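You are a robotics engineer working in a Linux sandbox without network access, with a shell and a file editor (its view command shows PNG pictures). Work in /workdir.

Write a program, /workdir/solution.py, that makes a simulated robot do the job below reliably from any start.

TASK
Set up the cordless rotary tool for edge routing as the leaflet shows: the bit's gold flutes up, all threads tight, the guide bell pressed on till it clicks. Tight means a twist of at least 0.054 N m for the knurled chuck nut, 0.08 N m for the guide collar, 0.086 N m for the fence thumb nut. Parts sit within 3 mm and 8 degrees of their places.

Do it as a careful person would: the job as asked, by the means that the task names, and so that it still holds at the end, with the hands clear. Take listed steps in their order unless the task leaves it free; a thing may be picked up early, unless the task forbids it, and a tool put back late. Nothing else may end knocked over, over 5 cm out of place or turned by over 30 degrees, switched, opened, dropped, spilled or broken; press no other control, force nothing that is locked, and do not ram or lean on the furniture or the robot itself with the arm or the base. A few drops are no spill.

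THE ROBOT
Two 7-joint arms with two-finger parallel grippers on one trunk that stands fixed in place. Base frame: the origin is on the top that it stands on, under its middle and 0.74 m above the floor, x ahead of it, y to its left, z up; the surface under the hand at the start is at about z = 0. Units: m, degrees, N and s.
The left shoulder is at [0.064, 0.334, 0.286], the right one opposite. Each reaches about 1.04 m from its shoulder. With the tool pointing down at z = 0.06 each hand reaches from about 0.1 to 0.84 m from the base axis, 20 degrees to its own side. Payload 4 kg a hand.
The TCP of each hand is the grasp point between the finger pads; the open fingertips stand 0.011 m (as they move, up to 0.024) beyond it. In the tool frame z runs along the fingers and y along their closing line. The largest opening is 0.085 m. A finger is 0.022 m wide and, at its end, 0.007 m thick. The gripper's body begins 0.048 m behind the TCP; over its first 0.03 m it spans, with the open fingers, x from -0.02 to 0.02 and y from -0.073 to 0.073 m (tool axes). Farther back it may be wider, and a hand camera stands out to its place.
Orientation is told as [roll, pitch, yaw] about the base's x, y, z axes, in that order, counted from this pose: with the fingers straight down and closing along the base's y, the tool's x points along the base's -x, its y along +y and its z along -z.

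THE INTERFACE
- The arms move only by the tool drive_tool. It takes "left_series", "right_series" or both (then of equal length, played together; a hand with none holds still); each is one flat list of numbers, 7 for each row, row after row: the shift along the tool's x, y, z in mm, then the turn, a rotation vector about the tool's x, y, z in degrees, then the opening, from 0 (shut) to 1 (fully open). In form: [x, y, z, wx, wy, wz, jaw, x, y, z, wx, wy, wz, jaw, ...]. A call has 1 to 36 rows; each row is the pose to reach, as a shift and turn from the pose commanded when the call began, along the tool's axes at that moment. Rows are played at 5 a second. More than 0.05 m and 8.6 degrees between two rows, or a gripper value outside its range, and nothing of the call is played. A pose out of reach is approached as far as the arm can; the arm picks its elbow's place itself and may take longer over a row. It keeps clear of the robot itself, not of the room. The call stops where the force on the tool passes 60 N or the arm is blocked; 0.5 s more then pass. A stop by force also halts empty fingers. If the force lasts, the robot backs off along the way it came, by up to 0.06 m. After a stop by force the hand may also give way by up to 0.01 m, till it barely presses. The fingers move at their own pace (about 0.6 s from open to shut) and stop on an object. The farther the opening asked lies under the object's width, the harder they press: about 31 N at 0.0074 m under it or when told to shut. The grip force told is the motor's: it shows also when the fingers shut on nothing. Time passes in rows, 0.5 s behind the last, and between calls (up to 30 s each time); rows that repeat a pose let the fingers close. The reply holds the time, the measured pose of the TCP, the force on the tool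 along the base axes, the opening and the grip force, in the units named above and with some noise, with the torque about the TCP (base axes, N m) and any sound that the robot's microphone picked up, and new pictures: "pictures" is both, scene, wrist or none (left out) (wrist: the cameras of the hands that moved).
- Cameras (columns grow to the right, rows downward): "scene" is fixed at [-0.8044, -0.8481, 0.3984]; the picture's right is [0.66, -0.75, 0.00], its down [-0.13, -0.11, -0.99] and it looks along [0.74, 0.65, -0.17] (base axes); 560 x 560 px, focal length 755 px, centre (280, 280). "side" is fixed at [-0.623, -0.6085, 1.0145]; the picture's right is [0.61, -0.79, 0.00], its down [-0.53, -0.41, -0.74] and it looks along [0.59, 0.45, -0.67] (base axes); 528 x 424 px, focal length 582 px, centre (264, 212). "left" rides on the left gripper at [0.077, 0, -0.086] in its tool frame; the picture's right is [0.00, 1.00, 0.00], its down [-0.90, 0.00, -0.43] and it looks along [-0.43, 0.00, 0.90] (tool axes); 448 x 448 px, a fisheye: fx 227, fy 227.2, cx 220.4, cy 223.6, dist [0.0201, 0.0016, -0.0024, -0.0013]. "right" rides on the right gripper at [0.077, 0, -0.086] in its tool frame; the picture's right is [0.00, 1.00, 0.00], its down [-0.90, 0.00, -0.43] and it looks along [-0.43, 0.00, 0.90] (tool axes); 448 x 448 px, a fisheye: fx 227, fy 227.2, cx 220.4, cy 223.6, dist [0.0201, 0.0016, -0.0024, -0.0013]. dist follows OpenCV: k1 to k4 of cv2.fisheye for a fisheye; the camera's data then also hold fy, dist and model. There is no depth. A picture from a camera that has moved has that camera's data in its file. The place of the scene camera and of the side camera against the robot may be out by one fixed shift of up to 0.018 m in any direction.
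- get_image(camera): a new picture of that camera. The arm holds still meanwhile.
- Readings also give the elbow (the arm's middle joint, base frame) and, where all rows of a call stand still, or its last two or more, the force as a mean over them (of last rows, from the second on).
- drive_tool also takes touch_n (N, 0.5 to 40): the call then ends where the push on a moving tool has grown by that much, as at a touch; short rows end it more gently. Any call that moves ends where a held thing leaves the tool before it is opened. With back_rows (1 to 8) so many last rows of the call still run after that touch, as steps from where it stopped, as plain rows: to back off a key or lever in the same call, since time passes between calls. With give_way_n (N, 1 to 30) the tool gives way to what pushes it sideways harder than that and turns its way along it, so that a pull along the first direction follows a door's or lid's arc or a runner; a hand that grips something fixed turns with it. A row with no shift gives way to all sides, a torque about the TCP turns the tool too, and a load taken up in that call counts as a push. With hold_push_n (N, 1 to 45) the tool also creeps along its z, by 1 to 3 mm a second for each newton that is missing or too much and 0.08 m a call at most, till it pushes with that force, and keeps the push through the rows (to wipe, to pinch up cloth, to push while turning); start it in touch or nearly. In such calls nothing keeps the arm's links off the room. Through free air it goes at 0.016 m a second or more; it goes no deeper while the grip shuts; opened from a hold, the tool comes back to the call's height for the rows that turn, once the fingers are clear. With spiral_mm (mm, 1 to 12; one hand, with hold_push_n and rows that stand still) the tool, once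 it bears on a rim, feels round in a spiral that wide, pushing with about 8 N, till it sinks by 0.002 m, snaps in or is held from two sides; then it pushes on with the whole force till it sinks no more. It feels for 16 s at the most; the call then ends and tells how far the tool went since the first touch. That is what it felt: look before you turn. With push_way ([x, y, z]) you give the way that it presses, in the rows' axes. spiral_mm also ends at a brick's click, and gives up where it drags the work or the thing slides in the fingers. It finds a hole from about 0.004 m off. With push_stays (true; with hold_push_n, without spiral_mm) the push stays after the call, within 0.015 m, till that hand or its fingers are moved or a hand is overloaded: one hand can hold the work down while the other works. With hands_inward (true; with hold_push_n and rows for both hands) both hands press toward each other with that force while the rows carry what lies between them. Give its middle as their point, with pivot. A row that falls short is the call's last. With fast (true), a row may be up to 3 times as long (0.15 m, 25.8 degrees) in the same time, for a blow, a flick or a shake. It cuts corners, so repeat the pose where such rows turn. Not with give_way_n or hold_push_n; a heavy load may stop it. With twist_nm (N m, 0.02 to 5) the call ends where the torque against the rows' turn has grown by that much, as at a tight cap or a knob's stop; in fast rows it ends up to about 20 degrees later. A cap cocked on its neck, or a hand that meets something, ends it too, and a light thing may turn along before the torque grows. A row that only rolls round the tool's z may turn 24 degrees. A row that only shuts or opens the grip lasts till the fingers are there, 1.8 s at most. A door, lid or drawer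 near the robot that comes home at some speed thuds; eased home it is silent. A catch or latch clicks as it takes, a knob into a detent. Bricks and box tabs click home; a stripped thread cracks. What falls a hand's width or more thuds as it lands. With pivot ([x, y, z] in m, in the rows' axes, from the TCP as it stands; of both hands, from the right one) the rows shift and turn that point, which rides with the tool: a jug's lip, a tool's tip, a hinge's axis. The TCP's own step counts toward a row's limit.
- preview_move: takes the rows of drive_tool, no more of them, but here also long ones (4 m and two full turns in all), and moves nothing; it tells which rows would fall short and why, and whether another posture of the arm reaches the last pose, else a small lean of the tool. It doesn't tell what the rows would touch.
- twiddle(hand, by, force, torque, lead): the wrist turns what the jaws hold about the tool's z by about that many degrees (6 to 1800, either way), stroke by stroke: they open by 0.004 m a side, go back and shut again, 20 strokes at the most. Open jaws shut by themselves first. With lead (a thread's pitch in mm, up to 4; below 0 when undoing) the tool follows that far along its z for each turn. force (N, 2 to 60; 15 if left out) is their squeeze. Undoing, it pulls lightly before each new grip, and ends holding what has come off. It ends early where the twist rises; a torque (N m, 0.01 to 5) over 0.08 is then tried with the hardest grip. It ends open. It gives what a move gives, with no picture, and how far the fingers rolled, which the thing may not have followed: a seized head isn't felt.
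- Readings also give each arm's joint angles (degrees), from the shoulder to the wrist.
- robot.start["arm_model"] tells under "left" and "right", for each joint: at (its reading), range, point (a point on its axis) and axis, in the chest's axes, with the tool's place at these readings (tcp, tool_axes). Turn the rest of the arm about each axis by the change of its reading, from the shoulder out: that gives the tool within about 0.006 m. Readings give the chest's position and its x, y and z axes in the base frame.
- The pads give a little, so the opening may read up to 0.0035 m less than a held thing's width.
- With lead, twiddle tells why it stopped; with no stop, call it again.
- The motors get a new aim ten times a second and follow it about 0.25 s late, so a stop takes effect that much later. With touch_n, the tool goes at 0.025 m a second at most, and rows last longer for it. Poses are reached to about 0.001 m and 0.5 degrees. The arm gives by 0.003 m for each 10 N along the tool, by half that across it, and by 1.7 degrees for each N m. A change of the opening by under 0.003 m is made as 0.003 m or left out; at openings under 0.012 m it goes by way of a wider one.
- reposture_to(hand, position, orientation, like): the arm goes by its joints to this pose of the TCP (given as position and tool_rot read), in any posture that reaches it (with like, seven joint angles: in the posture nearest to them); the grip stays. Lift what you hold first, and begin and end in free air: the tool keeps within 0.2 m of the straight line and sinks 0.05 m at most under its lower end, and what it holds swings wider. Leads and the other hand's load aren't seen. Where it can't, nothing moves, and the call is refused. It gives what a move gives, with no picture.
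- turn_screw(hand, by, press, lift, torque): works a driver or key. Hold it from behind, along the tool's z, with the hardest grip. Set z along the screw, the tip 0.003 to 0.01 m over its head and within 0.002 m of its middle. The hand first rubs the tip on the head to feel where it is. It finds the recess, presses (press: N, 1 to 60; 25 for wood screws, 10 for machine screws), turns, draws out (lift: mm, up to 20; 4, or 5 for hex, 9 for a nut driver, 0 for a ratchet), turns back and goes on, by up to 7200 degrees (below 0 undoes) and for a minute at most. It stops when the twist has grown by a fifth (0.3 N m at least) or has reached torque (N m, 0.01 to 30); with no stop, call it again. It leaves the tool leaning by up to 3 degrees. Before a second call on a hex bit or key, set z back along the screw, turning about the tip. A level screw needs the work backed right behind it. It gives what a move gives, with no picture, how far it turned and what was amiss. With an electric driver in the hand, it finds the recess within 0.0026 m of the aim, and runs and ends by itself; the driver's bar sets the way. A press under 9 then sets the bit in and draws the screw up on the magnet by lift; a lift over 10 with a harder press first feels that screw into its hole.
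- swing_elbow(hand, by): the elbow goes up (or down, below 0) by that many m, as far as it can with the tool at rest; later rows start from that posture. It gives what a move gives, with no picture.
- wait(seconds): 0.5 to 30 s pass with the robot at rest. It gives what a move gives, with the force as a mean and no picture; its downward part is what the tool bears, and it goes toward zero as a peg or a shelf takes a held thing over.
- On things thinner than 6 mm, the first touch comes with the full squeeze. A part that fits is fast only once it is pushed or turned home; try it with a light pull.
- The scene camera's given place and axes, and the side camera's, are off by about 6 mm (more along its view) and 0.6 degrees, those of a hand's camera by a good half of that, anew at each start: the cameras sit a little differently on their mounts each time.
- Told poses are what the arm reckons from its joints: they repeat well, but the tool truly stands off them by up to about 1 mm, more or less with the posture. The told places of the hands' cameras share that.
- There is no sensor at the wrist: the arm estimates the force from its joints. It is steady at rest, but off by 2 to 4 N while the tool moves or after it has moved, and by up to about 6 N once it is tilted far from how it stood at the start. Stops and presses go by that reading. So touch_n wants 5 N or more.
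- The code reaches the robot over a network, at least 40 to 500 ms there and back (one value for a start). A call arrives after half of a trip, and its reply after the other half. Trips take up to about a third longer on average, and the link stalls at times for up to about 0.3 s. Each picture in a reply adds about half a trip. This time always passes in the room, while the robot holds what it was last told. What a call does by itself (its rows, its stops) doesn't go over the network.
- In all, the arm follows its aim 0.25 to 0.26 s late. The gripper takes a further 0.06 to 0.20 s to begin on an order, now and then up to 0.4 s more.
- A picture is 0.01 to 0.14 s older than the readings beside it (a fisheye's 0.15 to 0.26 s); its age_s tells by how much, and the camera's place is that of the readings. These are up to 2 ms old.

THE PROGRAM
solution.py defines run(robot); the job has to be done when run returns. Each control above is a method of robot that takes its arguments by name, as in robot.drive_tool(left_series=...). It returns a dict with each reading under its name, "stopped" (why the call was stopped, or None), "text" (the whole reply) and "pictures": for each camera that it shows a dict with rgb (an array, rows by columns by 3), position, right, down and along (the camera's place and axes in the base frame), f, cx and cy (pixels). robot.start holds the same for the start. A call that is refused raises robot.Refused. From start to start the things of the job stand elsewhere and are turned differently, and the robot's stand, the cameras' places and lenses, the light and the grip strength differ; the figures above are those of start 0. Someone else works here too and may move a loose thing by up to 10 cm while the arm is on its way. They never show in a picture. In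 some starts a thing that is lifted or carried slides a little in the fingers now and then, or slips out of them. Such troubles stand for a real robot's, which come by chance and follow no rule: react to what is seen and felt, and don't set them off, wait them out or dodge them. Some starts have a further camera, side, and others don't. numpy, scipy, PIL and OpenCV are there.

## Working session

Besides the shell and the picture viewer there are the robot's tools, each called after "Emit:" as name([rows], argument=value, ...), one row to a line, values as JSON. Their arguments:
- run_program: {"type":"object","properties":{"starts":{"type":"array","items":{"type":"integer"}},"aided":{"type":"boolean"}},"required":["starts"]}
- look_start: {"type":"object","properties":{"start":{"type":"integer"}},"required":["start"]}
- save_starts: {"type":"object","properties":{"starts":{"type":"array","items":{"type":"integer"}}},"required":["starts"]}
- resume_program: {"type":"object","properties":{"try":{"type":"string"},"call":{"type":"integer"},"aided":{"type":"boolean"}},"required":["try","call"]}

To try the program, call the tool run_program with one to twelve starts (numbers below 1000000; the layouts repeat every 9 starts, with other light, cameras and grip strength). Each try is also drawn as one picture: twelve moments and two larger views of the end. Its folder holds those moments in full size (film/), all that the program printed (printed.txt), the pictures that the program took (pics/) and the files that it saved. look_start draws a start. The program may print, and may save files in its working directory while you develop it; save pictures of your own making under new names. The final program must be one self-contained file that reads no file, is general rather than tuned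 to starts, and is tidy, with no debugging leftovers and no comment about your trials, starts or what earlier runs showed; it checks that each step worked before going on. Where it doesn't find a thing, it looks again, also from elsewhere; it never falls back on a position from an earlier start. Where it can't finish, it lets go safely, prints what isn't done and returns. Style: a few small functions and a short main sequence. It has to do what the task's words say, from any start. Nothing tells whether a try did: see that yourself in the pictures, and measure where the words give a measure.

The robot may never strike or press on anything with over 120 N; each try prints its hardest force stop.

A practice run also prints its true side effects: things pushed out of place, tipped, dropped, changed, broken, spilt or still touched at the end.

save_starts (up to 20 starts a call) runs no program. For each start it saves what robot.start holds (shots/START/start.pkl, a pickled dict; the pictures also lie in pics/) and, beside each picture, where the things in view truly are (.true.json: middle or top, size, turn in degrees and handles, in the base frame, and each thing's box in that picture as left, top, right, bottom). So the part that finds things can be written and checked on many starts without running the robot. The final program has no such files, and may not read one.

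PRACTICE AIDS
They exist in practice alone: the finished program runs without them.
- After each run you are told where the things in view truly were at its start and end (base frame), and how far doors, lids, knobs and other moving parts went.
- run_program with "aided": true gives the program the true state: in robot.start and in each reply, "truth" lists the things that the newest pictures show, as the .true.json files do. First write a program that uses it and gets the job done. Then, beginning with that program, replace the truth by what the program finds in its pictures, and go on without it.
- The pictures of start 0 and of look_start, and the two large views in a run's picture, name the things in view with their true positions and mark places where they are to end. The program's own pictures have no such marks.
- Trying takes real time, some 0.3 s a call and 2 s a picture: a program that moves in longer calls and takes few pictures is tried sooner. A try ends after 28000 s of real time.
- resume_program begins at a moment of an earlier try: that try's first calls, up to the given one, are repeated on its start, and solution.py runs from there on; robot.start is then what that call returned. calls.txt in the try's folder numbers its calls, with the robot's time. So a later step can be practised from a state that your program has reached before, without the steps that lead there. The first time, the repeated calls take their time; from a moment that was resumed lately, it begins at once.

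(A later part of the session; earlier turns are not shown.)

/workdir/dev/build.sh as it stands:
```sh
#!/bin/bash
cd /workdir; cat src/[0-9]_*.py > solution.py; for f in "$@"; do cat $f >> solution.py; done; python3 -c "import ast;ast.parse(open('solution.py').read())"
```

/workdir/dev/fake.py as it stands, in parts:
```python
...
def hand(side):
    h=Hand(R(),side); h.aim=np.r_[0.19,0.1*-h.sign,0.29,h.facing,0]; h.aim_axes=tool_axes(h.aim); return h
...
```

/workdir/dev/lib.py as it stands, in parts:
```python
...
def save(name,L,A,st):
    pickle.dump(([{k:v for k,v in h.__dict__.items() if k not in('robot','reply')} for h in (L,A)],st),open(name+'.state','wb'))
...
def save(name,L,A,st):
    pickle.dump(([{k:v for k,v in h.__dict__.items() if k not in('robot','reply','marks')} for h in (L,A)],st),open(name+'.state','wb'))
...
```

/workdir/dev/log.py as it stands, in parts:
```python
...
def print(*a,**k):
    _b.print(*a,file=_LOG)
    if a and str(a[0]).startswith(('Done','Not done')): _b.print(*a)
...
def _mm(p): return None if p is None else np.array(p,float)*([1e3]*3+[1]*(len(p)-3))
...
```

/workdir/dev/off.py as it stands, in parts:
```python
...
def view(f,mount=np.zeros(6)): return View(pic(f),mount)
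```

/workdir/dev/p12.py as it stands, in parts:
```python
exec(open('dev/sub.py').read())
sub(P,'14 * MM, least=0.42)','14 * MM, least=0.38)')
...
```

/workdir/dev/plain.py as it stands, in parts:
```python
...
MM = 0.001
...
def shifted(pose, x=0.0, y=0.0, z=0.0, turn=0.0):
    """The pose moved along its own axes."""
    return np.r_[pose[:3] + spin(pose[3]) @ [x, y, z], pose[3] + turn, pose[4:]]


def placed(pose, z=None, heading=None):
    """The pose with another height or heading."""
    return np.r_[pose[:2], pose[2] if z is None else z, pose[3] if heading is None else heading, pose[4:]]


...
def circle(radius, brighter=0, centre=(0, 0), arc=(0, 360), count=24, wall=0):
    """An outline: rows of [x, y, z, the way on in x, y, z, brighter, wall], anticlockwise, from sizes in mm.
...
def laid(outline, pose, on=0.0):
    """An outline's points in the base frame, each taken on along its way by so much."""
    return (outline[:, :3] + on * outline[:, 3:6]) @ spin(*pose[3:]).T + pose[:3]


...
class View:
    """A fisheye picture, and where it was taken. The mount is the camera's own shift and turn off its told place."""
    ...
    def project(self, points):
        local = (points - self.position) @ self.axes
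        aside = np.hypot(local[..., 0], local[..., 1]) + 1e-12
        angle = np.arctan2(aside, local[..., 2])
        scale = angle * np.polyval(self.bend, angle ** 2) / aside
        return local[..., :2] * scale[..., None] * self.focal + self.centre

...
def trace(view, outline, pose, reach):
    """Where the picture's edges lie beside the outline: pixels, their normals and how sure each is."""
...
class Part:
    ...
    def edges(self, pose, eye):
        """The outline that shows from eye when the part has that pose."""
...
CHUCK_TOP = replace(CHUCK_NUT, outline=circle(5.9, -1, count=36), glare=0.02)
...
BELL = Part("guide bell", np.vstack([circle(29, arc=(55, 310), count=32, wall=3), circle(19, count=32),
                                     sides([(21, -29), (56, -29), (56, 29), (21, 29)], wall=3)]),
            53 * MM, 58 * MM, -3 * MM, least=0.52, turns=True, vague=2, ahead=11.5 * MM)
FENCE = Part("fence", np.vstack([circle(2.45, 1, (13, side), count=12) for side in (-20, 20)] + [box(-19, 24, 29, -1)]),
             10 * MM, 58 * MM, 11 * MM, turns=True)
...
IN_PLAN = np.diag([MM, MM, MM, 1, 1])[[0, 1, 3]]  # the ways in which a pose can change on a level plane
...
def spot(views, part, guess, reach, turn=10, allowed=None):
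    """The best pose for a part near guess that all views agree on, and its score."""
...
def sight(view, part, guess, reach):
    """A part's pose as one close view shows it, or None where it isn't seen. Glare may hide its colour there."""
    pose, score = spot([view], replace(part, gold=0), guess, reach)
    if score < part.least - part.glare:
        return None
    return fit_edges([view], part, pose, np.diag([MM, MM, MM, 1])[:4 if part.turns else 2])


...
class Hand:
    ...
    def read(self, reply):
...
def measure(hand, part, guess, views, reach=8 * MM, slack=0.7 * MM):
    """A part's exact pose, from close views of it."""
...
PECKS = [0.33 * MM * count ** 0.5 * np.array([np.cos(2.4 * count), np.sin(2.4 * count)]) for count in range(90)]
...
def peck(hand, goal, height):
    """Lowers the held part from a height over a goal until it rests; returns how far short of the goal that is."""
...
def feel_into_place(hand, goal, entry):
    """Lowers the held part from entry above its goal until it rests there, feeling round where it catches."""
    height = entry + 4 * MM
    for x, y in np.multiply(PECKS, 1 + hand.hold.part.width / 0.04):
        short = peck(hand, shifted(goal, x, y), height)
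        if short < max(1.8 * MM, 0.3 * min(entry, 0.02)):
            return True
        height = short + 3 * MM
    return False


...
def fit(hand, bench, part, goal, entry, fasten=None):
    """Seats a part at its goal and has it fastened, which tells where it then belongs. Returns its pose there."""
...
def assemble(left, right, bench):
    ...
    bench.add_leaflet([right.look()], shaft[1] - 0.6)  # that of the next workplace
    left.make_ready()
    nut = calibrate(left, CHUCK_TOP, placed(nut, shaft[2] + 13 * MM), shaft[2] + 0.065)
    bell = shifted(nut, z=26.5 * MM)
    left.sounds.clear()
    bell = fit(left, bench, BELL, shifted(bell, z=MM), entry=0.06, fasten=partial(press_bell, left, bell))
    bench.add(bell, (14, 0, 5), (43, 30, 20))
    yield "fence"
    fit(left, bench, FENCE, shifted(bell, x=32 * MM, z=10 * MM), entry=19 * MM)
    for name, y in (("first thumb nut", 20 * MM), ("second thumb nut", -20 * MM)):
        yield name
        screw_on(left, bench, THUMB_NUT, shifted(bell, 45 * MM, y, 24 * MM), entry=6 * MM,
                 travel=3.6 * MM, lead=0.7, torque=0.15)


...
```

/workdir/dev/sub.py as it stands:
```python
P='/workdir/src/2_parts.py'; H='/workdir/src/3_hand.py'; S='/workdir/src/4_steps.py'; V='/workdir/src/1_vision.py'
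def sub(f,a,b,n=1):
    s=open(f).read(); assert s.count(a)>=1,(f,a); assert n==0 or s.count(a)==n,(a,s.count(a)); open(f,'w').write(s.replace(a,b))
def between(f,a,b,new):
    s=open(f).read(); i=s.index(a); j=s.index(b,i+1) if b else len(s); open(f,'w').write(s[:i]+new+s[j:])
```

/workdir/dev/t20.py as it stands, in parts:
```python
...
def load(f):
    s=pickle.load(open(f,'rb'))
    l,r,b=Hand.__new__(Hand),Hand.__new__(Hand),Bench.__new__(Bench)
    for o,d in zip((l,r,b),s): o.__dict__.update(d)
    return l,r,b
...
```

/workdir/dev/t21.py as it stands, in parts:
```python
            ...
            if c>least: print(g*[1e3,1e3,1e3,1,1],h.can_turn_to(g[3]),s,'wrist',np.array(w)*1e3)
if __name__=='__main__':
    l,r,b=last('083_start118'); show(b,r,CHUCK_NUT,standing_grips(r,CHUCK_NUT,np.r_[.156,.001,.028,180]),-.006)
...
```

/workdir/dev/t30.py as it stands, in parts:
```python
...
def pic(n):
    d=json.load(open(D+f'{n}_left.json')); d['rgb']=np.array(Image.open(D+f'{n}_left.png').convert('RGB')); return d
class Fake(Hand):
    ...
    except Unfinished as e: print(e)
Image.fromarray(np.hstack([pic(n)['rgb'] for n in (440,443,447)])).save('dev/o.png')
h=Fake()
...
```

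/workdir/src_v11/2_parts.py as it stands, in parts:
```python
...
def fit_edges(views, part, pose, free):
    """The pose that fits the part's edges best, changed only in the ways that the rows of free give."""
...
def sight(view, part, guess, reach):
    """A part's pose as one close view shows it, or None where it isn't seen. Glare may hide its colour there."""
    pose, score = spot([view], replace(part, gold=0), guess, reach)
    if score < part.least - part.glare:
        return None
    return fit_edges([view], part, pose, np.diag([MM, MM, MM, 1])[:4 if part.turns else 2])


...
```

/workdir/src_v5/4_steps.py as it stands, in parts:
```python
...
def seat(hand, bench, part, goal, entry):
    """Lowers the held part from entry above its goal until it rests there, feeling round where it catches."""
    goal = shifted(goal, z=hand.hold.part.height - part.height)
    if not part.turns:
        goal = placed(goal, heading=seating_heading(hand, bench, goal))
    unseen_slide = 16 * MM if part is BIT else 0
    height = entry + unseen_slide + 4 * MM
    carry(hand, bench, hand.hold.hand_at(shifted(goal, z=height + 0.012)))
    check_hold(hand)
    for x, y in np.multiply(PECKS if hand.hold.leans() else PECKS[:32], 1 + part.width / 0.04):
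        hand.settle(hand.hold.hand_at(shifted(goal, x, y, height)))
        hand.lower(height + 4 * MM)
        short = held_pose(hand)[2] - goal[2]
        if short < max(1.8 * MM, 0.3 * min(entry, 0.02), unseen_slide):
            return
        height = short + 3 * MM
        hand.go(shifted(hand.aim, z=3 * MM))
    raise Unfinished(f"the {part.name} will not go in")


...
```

```bash
cd /workdir; cp solution.py dev/plain.py; cat > dev/t33.py <<'E'
import sys,json,glob,numpy as np
sys.path.insert(0,'dev')
from plain import *
from PIL import Image
np.set_printoptions(precision=2,suppress=True,linewidth=200)
D='runs/085_start145/pics/'
def pic(n):
    d=json.load(open(D+f'{n}_left.json')); d['rgb']=np.array(Image.open(D+f'{n}_left.png').convert('RGB')); return d
class Fake(Hand):
    def __init__(s):
        s.mount=np.zeros(6); s.mount_weight=np.diag(1 / np.array([0.003, 0.003, 0.004, 0.006, 0.006, 0.006]))
h=Fake()
mm=lambda p:p*([1e3]*3+[1]*(len(p)-3))
M=lambda:(h.mount[:3]*1e3,np.degrees(h.mount[3:]))
V=lambda ns:[View(pic(n),h.mount) for n in ns]
nut=measure(h,CHUCK_TOP,np.r_[0.125,-0.05,0.180,-90],V([397,400,403,407,410]),reach=14*MM,slack=0.3*MM)
print('nut',mm(nut),*M())
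g=spot(V([427,430]),BELL,np.r_[0.17,-0.224,0.053,-68],0.1,180)[0]
b=measure(h,BELL,placed(g,z=0.053),V([427,430])); print('bell',mm(b),*M())
goal=shifted(nut,z=26.5*MM)
p=measure(h,BELL,goal,V([485,488]),reach=4*MM,slack=2*MM); print('on tool',mm(p),*M())
for ns in ([507,510],[1090,1093],[1753,1756]):
    g=spot(V(ns),FENCE,np.r_[0.268,-0.243,0.01,-59],0.05,20)[0]
    f=measure(h,FENCE,g,V(ns)); print('fence',mm(f),*M())
def tile(n,part,p,c,r=75,z=3):
    v=View(pic(n),h.mount); c=v.project(c[:3]); x,y=int(c[0])-r,int(c[1])-r
    im=cv2.resize(v.rgb[y:y+2*r,x:x+2*r].astype(np.uint8),None,fx=z,fy=z,interpolation=cv2.INTER_CUBIC)
    im=(255*(im/255)**0.6).astype(np.uint8)
    for q in v.project(laid(part.edges(p,v.position),p)): cv2.circle(im,(int((q[0]-x+.5)*z),int((q[1]-y+.5)*z)),1,(255,0,0),-1)
    for s in (-20,20):
      for zz in (0,19):
        q=v.project(shifted(p,45*MM,s*MM,zz*MM)[:3]); cv2.circle(im,(int((q[0]-x+.5)*z),int((q[1]-y+.5)*z)),2,(0,255,0),-1)
    return im
Image.fromarray(np.hstack([tile(n,BELL,p,shifted(p,x=0.02)) for n in (485,488,530)])).save('dev/o.png')
E
python3 dev/t33.py
```

```text
nut [126.1  -50.1  179.99 -90.  ] [-2.21  5.09  2.47] [-0.49  1.4  -0.54]
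bell [ 165.54 -211.95   52.54  -67.54] [-1.67  4.2   0.22] [-0.77  1.18 -0.55]
on tool [126.12 -50.15 206.   -93.1 ] [-1.4   3.68 -0.88] [-0.93  1.07 -0.55]
fence [ 268.91 -242.6    10.5   -57.9 ] [-1.06  3.52 -1.91] [-0.91  0.97 -0.47]
fence [ 270.53 -244.94   10.19  -57.29] [-0.9   3.45 -2.38] [-0.9   0.92 -0.44]
fence [ 271.15 -246.47   10.26  -56.91] [-0.8   3.43 -2.64] [-0.89  0.89 -0.41]
```

View /workdir/dev/o.png

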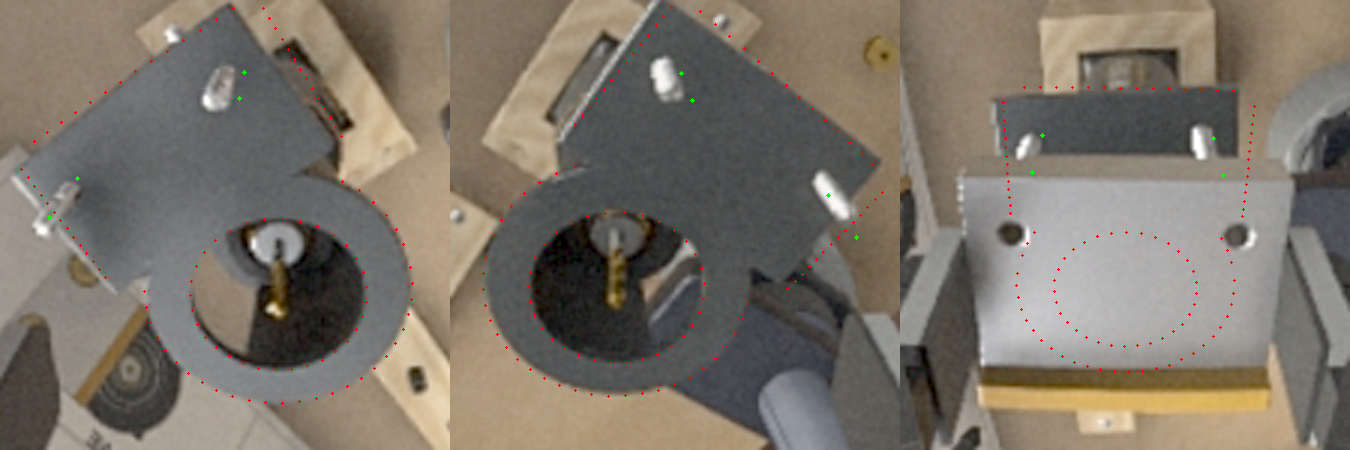

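```bash
cd /workdir; cat >> dev/t33.py <<'E'
print()
for n in (485,488):
    v=View(pic(n),h.mount)
    s=spot([v],BELL,goal,4*MM); print(n,mm(s[0]),s[1],mm(sight(v,BELL,goal,4*MM)))
    print([ (t,round(float(spot([v],BELL,shifted(goal,turn=t),4*MM,turn=0)[1]),3)) for t in range(-6,5)])
    for t in (-4,-2,-1,0,2):
        g=spot([v],BELL,shifted(goal,turn=t),4*MM,turn=0)[0]
        print('  ',t,mm(g),mm(fit_edges([v],BELL,g,np.diag([MM,MM,MM,1]))))
E
python3 dev/t33.py | tail -15; du -sh runs; ls runs | wc -l
```

```text
485 [124.74 -51.46 206.49 -94.  ] 0.65817314 [126.48 -49.8  205.14 -96.56]
[(-6, 0.625), (-5, 0.607), (-4, 0.658), (-3, 0.642), (-2, 0.642), (-1, 0.648), (0, 0.641), (1, 0.657), (2, 0.646), (3, 0.62), (4, 0.595)]
   -4 [124.74 -51.46 206.49 -94.  ] [126.48 -49.8  205.14 -96.56]
   -2 [127.46 -51.46 206.49 -92.  ] [126.36 -50.01 205.36 -89.3 ]
   -1 [126.1  -51.46 206.49 -91.  ] [126.44 -49.89 205.15 -90.68]
   0 [126.1  -51.46 206.49 -90.  ] [126.4  -49.96 205.24 -89.1 ]
   2 [124.74 -50.1  206.49 -88.  ] [126.4  -49.97 205.24 -89.09]
488 [124.74 -51.46 206.49 -88.  ] 0.6419407 [125.37 -49.85 204.65 -89.8 ]
[(-6, 0.502), (-5, 0.523), (-4, 0.581), (-3, 0.606), (-2, 0.618), (-1, 0.637), (0, 0.667), (1, 0.671), (2, 0.642), (3, 0.615), (4, 0.565)]
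   -4 [127.46 -50.1  206.49 -94.  ] [125.34 -49.8  204.61 -89.8 ]
   -2 [126.1  -51.46 206.49 -92.  ] [125.38 -49.89 204.72 -89.78]
   -1 [126.1  -51.46 206.49 -91.  ] [125.35 -49.83 204.61 -89.77]
   0 [126.1  -50.1  206.49 -90.  ] [125.35 -49.82 204.61 -89.76]
   2 [124.74 -51.46 206.49 -88.  ] [125.37 -49.85 204.65 -89.8 ]
5.9G	runs
245
```

```bash
cd /workdir; cat > dev/t34.py <<'E'
import glob,re,numpy as np,collections
R=collections.defaultdict(list)
num=lambda s:np.array([float(x) for x in s.split()])
for f in sorted(glob.glob('runs/0[5-8]*/log.txt')):
    if int(f[5:8])<57: continue
    for l in open(f):
        m=re.match(r'  tri (guide bell|fence) \[(.*?)\] guess \[(.*?)\] mount.* each \[(.*?)\] \[(.*?)\]',l)
        if m: R[m[1],num(m[3])[2]>150].append((round(num(m[4])[3]-num(m[5])[3],1),f[5:17]))
for k,v in R.items():
    a=np.array([x[0] for x in v]); print(k,len(v),a.mean().round(2),a.std().round(2),[(float(x),y) for x,y in sorted(v,key=lambda x:-abs(x[0]))[:6]])
E
python3 dev/t34.py; cat > dev/t35.py <<'E'
# gather pictures in which the left hand inspects the bell on the tool
import glob,json,numpy as np,pickle,re
out=[]
for d in sorted(glob.glob('runs/0[5-8]*_start*')):
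    if int(d[5:8])<57: continue
    js=sorted(glob.glob(d+'/pics/*_left.json'),key=lambda f:int(f.split('/')[-1].split('_')[0]))
    P=[json.load(open(f)) for f in js]
    pos=np.array([p['position'] for p in P]) if P else []
    # calibrate: five views, the middle three at the same height
    cal=next((i for i in range(1,len(P)-4) if abs(pos[i+1][2]-0.318)<0.002 and abs(pos[i+2][2]-0.318)<0.002 and abs(pos[i+3][2]-0.318)<0.002),None)
    if cal is None: continue
    ins=next((i for i in range(cal+5,len(P)-1) if all(abs(pos[j][2]-0.3275)<0.003 and abs(pos[j][0]-0.125)>0.035 and abs(pos[j][0]-0.125)<0.055 for j in (i,i+1))),None)
    if ins is None: continue
    out.append((d,js[cal:cal+5],js[ins:ins+2]))
print(len(out)); pickle.dump(out,open('dev/bellset.pkl','wb')); print(out[-5])
E
python3 dev/t35.py
```

```text
('guide bell', np.False_) 73 0.14 0.71 [(-1.6, '074_start92/'), (1.6, '079_start99/'), (1.5, '063_start63/'), (1.5, '065_start77/'), (1.5, '082_start106'), (1.4, '057_start54/')]
('guide bell', np.True_) 71 0.72 0.87 [(4.6, '079_start99/'), (1.6, '082_start105'), (1.4, '063_start64/'), (1.4, '065_start73/'), (1.4, '074_start81/'), (1.4, '079_start102')]
('fence', np.False_) 89 -0.08 0.15 [(-0.5, '063_start63/'), (-0.4, '065_start72/'), (-0.4, '082_start105'), (-0.3, '057_start53/'), (-0.3, '063_start63/'), (-0.3, '063_start65/')]
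('fence', np.True_) 75 -0.21 0.26 [(-0.7, '074_start85/'), (-0.7, '082_start105'), (-0.7, '083_start123'), (-0.6, '063_start57/'), (0.6, '065_start74/'), (-0.6, '079_start102')]
91
('runs/085_start145', ['runs/085_start145/pics/397_left.json', 'runs/085_start145/pics/400_left.json', 'runs/085_start145/pics/403_left.json', 'runs/085_start145/pics/407_left.json', 'runs/085_start145/pics/410_left.json'], ['runs/085_start145/pics/485_left.json', 'runs/085_start145/pics/488_left.json'])
```

```bash
cd /workdir; nproc; cat > dev/t36.py <<'E'
import sys,json,glob,pickle,numpy as np
sys.path.insert(0,'dev')
from plain import *
from PIL import Image
from multiprocessing import Pool
cv2.setNumThreads(1)
np.set_printoptions(precision=2,suppress=True,linewidth=200)
def pic(f):
    d=json.load(open(f)); d['rgb']=np.array(Image.open(f[:-4]+'png').convert('RGB')); return d
class Fake(Hand):
    def __init__(s):
        s.mount=np.zeros(6); s.mount_weight=np.diag(1 / np.array([0.003, 0.003, 0.004, 0.006, 0.006, 0.006]))
def support(view,part,pose,r=1.0):
    return trace(view, part.edges(pose, view.position), pose, r)[2].mean()
def one(a):
    d,cal,ins=a; h=Fake(); y=0 if int(d.split('start')[1])%9==4 else -0.05
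    try: nut=measure(h,CHUCK_TOP,np.r_[0.125,y,0.180,-90],[View(pic(f),h.mount) for f in cal],reach=14*MM,slack=0.3*MM)
    except Unfinished: return None
    goal=shifted(nut,z=26.5*MM); res=[]
    for f in ins:
        v=View(pic(f),h.mount); p,s=spot([v],BELL,goal,4*MM)
        if s<0.52: return None
        fits=[fit_edges([v],BELL,shifted(p,turn=t),np.diag([MM,MM,MM,1])) for t in (0,-3,3,-6,6)]
        res.append([(q[3],support(v,BELL,q)) for q in fits]+[(p[3],s)])
    return d,np.array(res)
if __name__=='__main__':
    R=[r for r in Pool(4).map(one,pickle.load(open('dev/bellset.pkl','rb'))) if r]
    pickle.dump(R,open('dev/bellres.pkl','wb'))
    A=np.array([r[1] for r in R]); print(A.shape)
    print('coarse',np.unique(A[:,:,5,0].round(),return_counts=True))
    for name,k in (('old',1),('3',3),('5',5)):
        i=A[:,:,:k,1].argmax(2); H=np.take_along_axis(A[:,:,:k,0],i[...,None],2)[...,0]
        dd=H[:,0]-H[:,1]; print(name,dd.mean().round(2),dd.std().round(2),np.sort(dd)[[0,1,2,-3,-2,-1]],'mean heading',H.mean().round(2),H.mean(1).std().round(2))
    for d,r in R:
        if abs(r[0,0,0]-r[1,0,0])>2: print(d,r.transpose(0,2,1))
E
time python3 dev/t36.py
```

```text
2
(87, 2, 6, 2)
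coarse (array([-100.,  -97.,  -94.,  -91.,  -88.]), array([  1,   1,   6, 144,  22]))
old 0.52 1.51 [-8.13 -6.64 -1.1   1.65  3.85  4.47] mean heading -90.58 0.85
3 -0.37 1.37 [-10.    -6.57  -2.1    1.17   1.18   1.18] mean heading -90.2 0.8
5 -0.2 0.65 [-2.14 -2.04 -1.81  1.18  1.18  1.19] mean heading -90.1 0.51
runs/079_start99 [[[-85.86 -89.08 -85.71 -91.8  -82.84 -88.  ]
  [  0.59   0.71   0.58   0.61   0.56   0.7 ]]

 [[-90.34 -90.64 -88.85 -95.97 -86.39 -88.  ]
  [  0.6    0.59   0.63   0.42   0.46   0.72]]]
runs/082_start115 [[[ -99.44 -101.49  -96.65 -105.89  -91.56 -100.  ]
  [   0.53    0.56    0.58    0.52    0.64    0.62]]

 [[ -91.31  -91.32  -90.08  -97.39  -84.63  -91.  ]
  [   0.6     0.61    0.68    0.45    0.5     0.71]]]
runs/084_start126 [[[-89.99 -95.58 -90.   -96.72 -83.07 -91.  ]
  [  0.8    0.64   0.81   0.6    0.57   0.57]]

 [[-93.84 -92.99 -89.97 -97.9  -88.86 -94.  ]
  [  0.34   0.48   0.7    0.3    0.42   0.56]]]
runs/085_start145 [[[ -96.14  -99.44  -90.67 -102.8   -90.44  -94.  ]
  [   0.56    0.6     0.57    0.55    0.74    0.58]]

 [[ -89.49  -96.57  -89.44  -98.59  -88.3   -94.  ]
  [   0.71    0.49    0.71    0.48    0.78    0.53]]]
real	0m17.965s
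user	0m34.122s
sys	0m0.648s
```

```bash
cd /workdir; python3 - <<'E'
import pickle,numpy as np,re
np.set_printoptions(precision=2,suppress=True,linewidth=200)
R=pickle.load(open('dev/bellres.pkl','rb'))
for d,r in R:
    if d[5:8] in('084','085'):
        i=r[:,:5,1].argmax(1); print(d[5:],'old',r[:,0,0],'new',r[[0,1],i,0])
E
ls runs/085_start144/pics | grep left.png | sort -n | tr '\n' ' '
```

```text
084_start126 old [-89.99 -93.84] new [-90.   -89.97]
084_start127 old [-90.9  -90.97] new [-90.9  -89.77]
084_start128 old [-90.45 -90.23] new [-90.41 -90.25]
084_start129 old [-90.42 -90.07] new [-90.42 -90.05]
084_start130 old [-90.69 -92.26] new [-90.66 -90.44]
084_start131 old [-90.28 -91.2 ] new [-90.33 -90.01]
084_start132 old [-90.27 -89.95] new [-90.27 -89.95]
084_start133 old [-90.59 -90.77] new [-90.56 -90.77]
084_start134 old [-89.84 -91.08] new [-89.79 -89.76]
084_start135 old [-90.1 -89.9] new [-90.17 -89.73]
084_start136 old [-91.65 -91.5 ] new [-91.69 -89.89]
084_start137 old [-89.61 -90.97] new [-89.61 -89.69]
085_start138 old [-90.  -89.8] new [-90.  -89.8]
085_start140 old [-89.17 -90.06] new [-89.17 -90.06]
085_start141 old [-89.68 -90.59] new [-89.68 -89.57]
085_start142 old [-90.25 -90.02] new [-90.23 -90.  ]
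085_start143 old [-90.65 -91.86] new [-90.65 -90.42]
085_start144 old [-93.9 -93.4] new [-92.21 -93.41]
085_start145 old [-96.14 -89.49] new [-90.44 -88.3 ]
085_start146 old [-90.37 -90.28] new [-90.4  -90.28]
085_start147 old [-89.69 -90.98] new [-89.66 -89.58]
085_start148 old [-91.68 -91.82] new [-91.68 -90.43]
085_start149 old [-89.96 -91.12] new [-89.96 -91.13]
000_left.png 356_left.png 359_left.png 362_left.png 365_left.png 368_left.png 375_left.png 378_left.png 385_left.png 389_left.png 394_left.png 403_left.png 410_left.png 442_left.png 445_left.png 453_left.png 456_left.png 464_left.png 468_left.png 473_left.png 480_left.png 488_left.png 492_left.png 495_left.png 498_left.png 502_left.png 510_left.png 513_left.png 520_left.png 523_left.png 529_left.png 537_left.png 545_left.png 549_left.png 552_left.png 555_left.png 558_left.png 567_left.png 570_left.png 580_left.png 583_left.png 588_left.png 600_left.png 607_left.png 617_left.png 620_left.png 628_left.png 631_left.png 639_left.png 644_left.png 651_left.png 659_left.png 663_left.png 666_left.png 669_left.png 672_left.png 680_left.png 683_left.png 691_left.png 694_left.png 699_left.png 708_left.png 715_left.png 740_left.png 743_left.png 751_left.png 754_left.png 761_left.png 766_left.png 774_left.png 781_left.png 812_left.png 815_left.png 
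```

```bash
cd /workdir; python3 - <<'E'
exec(open('dev/sub.py').read())
sub(P,'''    return fit_edges([view], part, pose, np.diag([MM, MM, MM, 1])[:4 if part.turns else 2])
''','''    if not part.turns:
        return fit_edges([view], part, pose, IN_PLAN[:2, :4])
    fits = [fit_edges([view], part, shifted(pose, turn=by), np.diag([MM, MM, MM, 1])) for by in (0, -3, 3, -6, 6)]
    return max(fits, key=lambda fit: trace(view, part.edges(fit, view.position), fit, 1)[2].sum())
''')
sub(S,'''    height = entry + 4 * MM
    for x, y in np.multiply(PECKS, 1 + hand.hold.part.width / 0.04):
        short = peck(hand, shifted(goal, x, y), height)
''','''    part, height = hand.hold.part, entry + 4 * MM
    tries = product((0, 2.5, -2.5), PECKS[:30]) if part is FENCE else product([0], PECKS)  # two holes must line up
    for turn, offset in tries:
        short = peck(hand, shifted(goal, *offset * (1 + part.width / 0.04), turn=turn), height)
''')
sub(S,'''    fit(left, bench, FENCE, shifted(bell, x=32 * MM, z=10 * MM), entry=19 * MM)
''','''    fence = fit(left, bench, FENCE, shifted(bell, x=32 * MM, z=10 * MM), entry=19 * MM)
    bell = placed(bell, heading=fence[3])
''')
E
dev/build.sh; cp solution.py dev/new.py; awk 'length>120' solution.py; cat > dev/t37.py <<'E'
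import sys,json,glob,pickle,numpy as np,time
sys.path.insert(0,'dev')
import plain,new
from PIL import Image
from multiprocessing import Pool
plain.cv2.setNumThreads(1)
np.set_printoptions(precision=2,suppress=True,linewidth=200)
F=[(0.3,-0.306,-117),(0.268,-0.243,-59),(0.26,-0.335,-70),(0.266,-0.3,-76),(0.256,-0.209,-95),(0.228,-0.331,-72),(0.16,-0.338,-104),(0.29,-0.298,-112),(0.28,-0.203,-76)]
B=[(0.162,-0.203,-87),(0.17,-0.224,-68),(0.272,-0.203,-94),(0.132,-0.179,-94),(0.15,-0.155,-111),(0.211,-0.179,-99),(0.227,-0.228,-114),(0.173,-0.202,-92),(0.178,-0.221,-92)]
def pic(f):
    d=json.load(open(f)); d['rgb']=np.array(Image.open(f[:-4]+'png').convert('RGB')); return d
def one(a):
    d,cal,ins=a; L=int(d.split('start')[1])%9; y=0 if L==4 else -0.05
    js=sorted(glob.glob(d+'/pics/*_left.json'),key=lambda f:int(f.split('/')[-1].split('_')[0]))
    i=js.index(ins[0]); c=js.index(cal[0]); out={}
    for key,files,g in (('bell',js[c+7:c+9],np.r_[B[L][:2],0.053,B[L][2]]),('fence',js[i+4:i+6],np.r_[F[L][:2],0.01,F[L][2]]),('ontool',ins,np.r_[0.125,y,0.2065,-90]),('fencetop',js[i+9:i+11],np.r_[0.125,y-0.032,0.2165,-90])):
        r=[]
        for m in (plain,new):
            part={'fence':m.FENCE,'fencetop':m.FENCE_TOP}.get(key,m.BELL)
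            r.append([m.sight(m.View(pic(f),np.zeros(6)),part,g,0.02 if key=='bell' else 0.009) for f in files])
        if len(files)==2 and all(p is not None for x in r for p in x): out[key]=np.array(r)-g
    return d,out
if __name__=='__main__':
    R=Pool(2).map(one,pickle.load(open('dev/bellset.pkl','rb')))
    for key in ('bell','fence','ontool','fencetop'):
        A=np.array([r[key] for _,r in R if key in r])*[1e3,1e3,1e3,1]; print(key,len(A))
        for k in (0,1):
            dd=A[:,k,0,3]-A[:,k,1,3]; print('  ',['old','new'][k],'diff',dd.mean().round(2),dd.std().round(2),abs(dd).max().round(2),'mean err',A[:,k,:,3].mean().round(2),A[:,k,:,3].mean(1).std().round(2))
        ch=(A[:,1]-A[:,0]).reshape(-1,4); print('   change',ch.mean(0),ch.std(0),abs(ch).max(0))
E
time python3 dev/t37.py
```

```text
bell 91
   old diff 0.09 1.1 7.13 mean err -0.24 0.6
   new diff -0.17 0.53 1.78 mean err -0.07 0.41
   change [ 0.02 -0.04  0.03  0.17] [0.17 0.32 0.64 0.75] [1.76 2.89 7.61 6.89]
fence 85
   old diff -0.06 0.19 0.61 mean err -0.05 0.37
   new diff -0.05 0.17 0.53 mean err -0.05 0.36
   change [ 0.   -0.01 -0.01 -0.  ] [0.04 0.05 0.17 0.07] [0.25 0.51 1.91 0.55]
ontool 78
   old diff 0.36 2.42 10.09 mean err -0.79 1.38
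   new diff -0.31 1.51 11.27 mean err -0.3 0.84
   change [ 0.06 -0.08  0.1   0.49] [0.14 0.19 0.26 1.42] [ 0.99  1.38  1.77 10.4 ]
fencetop 53
   old diff 6.22 46.79 343.65 mean err 2.81 23.42
   new diff -0.24 0.35 1.58 mean err -0.44 0.61
   change [ 0.64  0.08 -0.81 -3.25] [ 6.63  2.58 11.84 33.25] [ 68.12  24.94 121.06 343.94]
real	1m1.695s
user	1m54.063s
sys	0m0.634s
```

```bash
cd /workdir; python3 - <<'E'
exec(open('dev/sub.py').read())
sub(P,'''    fits = [fit_edges([view], part, shifted(pose, turn=by), np.diag([MM, MM, MM, 1])) for by in (0, -3, 3, -6, 6)]
''','''    starts = [placed(pose, heading=guess[3] + by) for by in range(-9, 10, 3)]  # a fit may settle on edges nearby
    fits = [fit_edges([view], part, start, np.diag([MM, MM, MM, 1])) for start in starts]
''')
E
dev/build.sh; cp solution.py dev/new.py; awk 'length>120' solution.py; time python3 dev/t37.py; grep -n -A12 "^def sight(" solution.py
```

```text
bell 91
   old diff 0.09 1.1 7.13 mean err -0.24 0.6
   new diff -0.19 0.49 1.86 mean err -0.06 0.4
   change [ 0.02 -0.04  0.05  0.18] [0.18 0.33 0.65 0.75] [1.79 2.89 7.53 7.1 ]
fence 85
   old diff -0.06 0.19 0.61 mean err -0.05 0.37
   new diff -0.05 0.18 0.59 mean err -0.05 0.37
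   change [-0.   -0.01 -0.01  0.  ] [0.08 0.07 0.2  0.07] [0.58 0.51 1.98 0.4 ]
ontool 78
   old diff 0.36 2.42 10.09 mean err -0.79 1.38
   new diff -0.16 0.58 1.92 mean err -0.19 0.5
   change [ 0.07 -0.1   0.12  0.6 ] [0.14 0.18 0.25 1.84] [ 1.02  1.13  1.49 11.51]
fencetop 53
   old diff 6.22 46.79 343.65 mean err 2.81 23.42
   new diff -0.26 0.38 1.25 mean err -0.44 0.6
   change [ 0.72  0.07 -0.83 -3.24] [ 6.6   2.68 11.82 33.25] [ 68.11  24.96 121.07 343.9 ]
415:def sight(view, part, guess, reach):
416-    """A part's pose as one close view shows it, or None where it isn't seen. Glare may hide its colour there."""
417-    pose, score = spot([view], replace(part, gold=0), guess, reach)
418-    if score < part.least - part.glare:
419-        return None
420-    if not part.turns:
421-        return fit_edges([view], part, pose, IN_PLAN[:2, :4])
422-    starts = [placed(pose, heading=guess[3] + by) for by in range(-9, 10, 3)]  # a fit may settle on edges nearby
423-    fits = [fit_edges([view], part, start, np.diag([MM, MM, MM, 1])) for start in starts]
424-    return max(fits, key=lambda fit: trace(view, part.edges(fit, view.position), fit, 1)[2].sum())
425-
426-
427-def shows_neck(views, guess):
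real	1m13.869s
user	2m19.586s
sys	0m0.303s
```

```bash
cd /workdir; cat > dev/e5.py <<'E'

_insp=inspect; _P=[0]
def inspect(h,part,goal):
    p=_insp(h,part,goal)
    if part is BELL:
        e=-3.3 if _BENCH[0].shaft[1]<-0.025 else 3.3
        print('INJECT',e,_mm(p)); p=shifted(p,turn=e)
    return p
_peck=peck
def peck(h,g,ht):
    _P[0]+=1
    if _P[0]>220: raise RuntimeError('too many pecks')
    s=_peck(h,g,ht); print('PECK',h.hold.part.name,_mm(g),'%.1f'%(s*1e3)); return s
E
dev/build.sh dev/log.py dev/e5.py
```

```text
(no output)
```

Emit:
run_program(starts=[145,139])

```text
start 145: the program ran to its end; ended at 1656 s after 880 calls; force stops 0; side effects: none; picture: runs/086_start145/film.png
truly, at the start (base frame, m): collet middle [0.155, 0.08, 0.023], turned -90.0 degrees; fluted trimming bit middle [0.155, 0.13, 0.041], turned -90.0 degrees; edge fence middle [0.268, -0.243, 0.009], turned -59.0 degrees; knurled chuck nut middle [0.163, 0.188, 0.023], turned -95.0 degrees; guide collar middle [0.079, 0.12, 0.017], turned -119.0 degrees; guide bell middle [0.17, -0.224, 0.036], turned -68.0 degrees; fence thumb nut middle [0.081, -0.196, 0.007], turned -103.0 degrees; fence thumb nut middle [0.027, -0.14, 0.007], turned -103.0 degrees; edge guide leaflet middle [0.341, 0.106, 0.133], turned -88.0 degrees; sander leaflet middle [0.339, -0.65, 0.133], turned -90.0 degrees; cordless rotary tool middle [0.125, -0.05, 0.087], turned -90.0 degrees
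truly, at the end (base frame, m): edge fence middle [0.125, -0.081, 0.215], turned -90.0 degrees; guide collar middle [0.125, -0.05, 0.158], turned -151.0 degrees; guide bell middle [0.125, -0.064, 0.189], turned -90.0 degrees; fence thumb nut middle [0.145, -0.095, 0.223], turned -38.0 degrees; fence thumb nut middle [0.105, -0.095, 0.223], turned -114.0 degrees; cordless rotary tool middle [0.125, -0.05, 0.087], turned -89.0 degrees; worn sanding sleeve middle [0.125, -0.74, 0.117], turned -90.0 degrees; edge guide leaflet middle [0.341, 0.106, 0.133], turned -88.0 degrees; new rubber drum middle [0.145, -0.91, 0.03], turned -90.0 degrees; sander leaflet middle [0.339, -0.65, 0.133], turned -90.0 degrees
Done: the tool is set up for edge routing.

start 139: the program ran to its end; ended at 1829 s after 1013 calls; force stops 0; side effects: none; picture: runs/086_start139/film.png
truly, at the start (base frame, m): collet middle [0.155, 0.13, 0.023], turned -90.0 degrees; fluted trimming bit middle [0.155, 0.18, 0.041], turned -90.0 degrees; edge fence middle [0.256, -0.209, 0.009], turned -95.0 degrees; knurled chuck nut middle [0.141, 0.235, 0.023], turned -90.0 degrees; guide collar middle [0.034, 0.123, 0.017], turned -96.0 degrees; guide bell middle [0.15, -0.155, 0.036], turned -111.0 degrees; fence thumb nut middle [0.008, -0.13, 0.007], turned -104.0 degrees; fence thumb nut middle [0.014, -0.088, 0.007], turned -81.0 degrees; edge guide leaflet middle [0.333, 0.119, 0.133], turned -91.0 degrees; cordless rotary tool middle [0.125, 0.0, 0.087], turned -90.0 degrees; sander leaflet middle [0.339, -0.6, 0.133], turned -90.0 degrees
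truly, at the end (base frame, m): edge fence middle [0.126, -0.032, 0.215], turned -89.0 degrees; knurled chuck nut middle [0.125, 0.0, 0.169], turned -134.0 degrees; guide bell middle [0.125, -0.014, 0.189], turned -88.0 degrees; fence thumb nut middle [0.146, -0.045, 0.223], turned -110.0 degrees; fence thumb nut middle [0.106, -0.046, 0.223], turned -131.0 degrees; cordless rotary tool middle [0.125, 0.0, 0.087], turned -89.0 degrees; worn sanding sleeve middle [0.125, -0.69, 0.117], turned -90.0 degrees; edge guide leaflet middle [0.333, 0.119, 0.133], turned -91.0 degrees; new rubber drum middle [0.145, -0.86, 0.03], turned -90.0 degrees
Done: the tool is set up for edge routing.
```

```bash
cd /workdir; for s in 145 139; do echo $s; grep -h "INJECT\|Trying\|tri fence\|tri thumb.*guess \[[^]]* 2[23][0-9]\." runs/086_start$s/log.txt | cut -c1-120; grep PECK runs/086_start$s/log.txt | awk '{print $2}' | uniq -c | tr '\n' ' '; echo; grep "PECK fence" runs/086_start$s/log.txt | tail -2;  grep "PECK thumb" runs/086_start$s/log.txt | tail -4; done; dev/build.sh
```

```text
145
Trying again: the views of the collet disagree.
INJECT -3.3 [125.79 -50.46 207.03 -90.2 ]
  tri fence [ 269.17 -243.24   10.37  -58.77] guess [ 270.23 -243.37   10.    -60.  ] mount [ 1.35  5.88 -5.08] [-0.03  
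  tri fence [125.15 -83.16 217.07 -91.54] guess [123.83 -82.4  217.03 -93.5 ] mount [ 1.3   5.89 -5.05] [-0.02  0.16  0.
  tri thumb nut [144.89 -95.73 230.39 -91.54] guess [144.57 -95.98 231.03 -91.54] mount [ 1.34  5.89 -5.05] [-0.02  0.15
  tri thumb nut [105.69 -95.07 230.48 -91.54] guess [104.59 -94.9  231.03 -91.54] mount [ 1.41  5.92 -5.09] [-0.02  0.14
      6 collet       1 bit       1 chuck       2 guide      31 fence       2 thumb 
PECK fence [125.62 -86.37 217.03 -93.5 ] 18.5
PECK fence [123.83 -82.4  217.03 -91.  ] -0.5
PECK thumb nut [144.57 -95.98 234.63 -90.  ] -0.4
PECK thumb nut [104.59 -94.9  234.63 -90.  ] -0.9
139
INJECT 3.3 [124.68  -1.1  208.84 -90.24]
  tri fence [ 255.38 -210.     10.43  -95.5 ] guess [ 252.6  -210.17   10.    -96.  ] mount [-1.16  0.08 -1.18] [-0.53  
  tri fence [126.2  -34.95 218.85 -89.57] guess [126.39 -33.06 218.84 -86.94] mount [-1.19  0.1  -1.15] [-0.52  0.87  0.
  tri thumb nut [144.23 -45.68 232.38 -89.57] guess [145.01 -45.95 232.84 -89.57] mount [-0.86  0.06 -1.11] [-0.47  0.8 
  tri thumb nut [105.56 -46.55 232.45 -89.57] guess [105.01 -46.25 232.84 -89.57] mount [-0.69  0.05 -1.16] [-0.47  0.76
      1 collet       1 bit       1 chuck       2 guide      61 fence       2 thumb 
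PECK fence [128.62 -36.8  218.84 -84.44] 17.4
PECK fence [126.39 -33.06 218.84 -89.44] 1.3
PECK thumb nut [145.01 -45.95 236.44 -90.  ] -0.6
PECK thumb nut [105.01 -46.25 236.44 -90.  ] -2.0
```

```bash
cd /workdir; rm -rf src_v12; cp -r src src_v12; cat src/[0-9]_*.py | cmp - solution.py && echo plain; md5sum solution.py; awk 'length>120' solution.py
```

```text
plain
6b04795c222cd8e10e232fc954d578cd  solution.py
```

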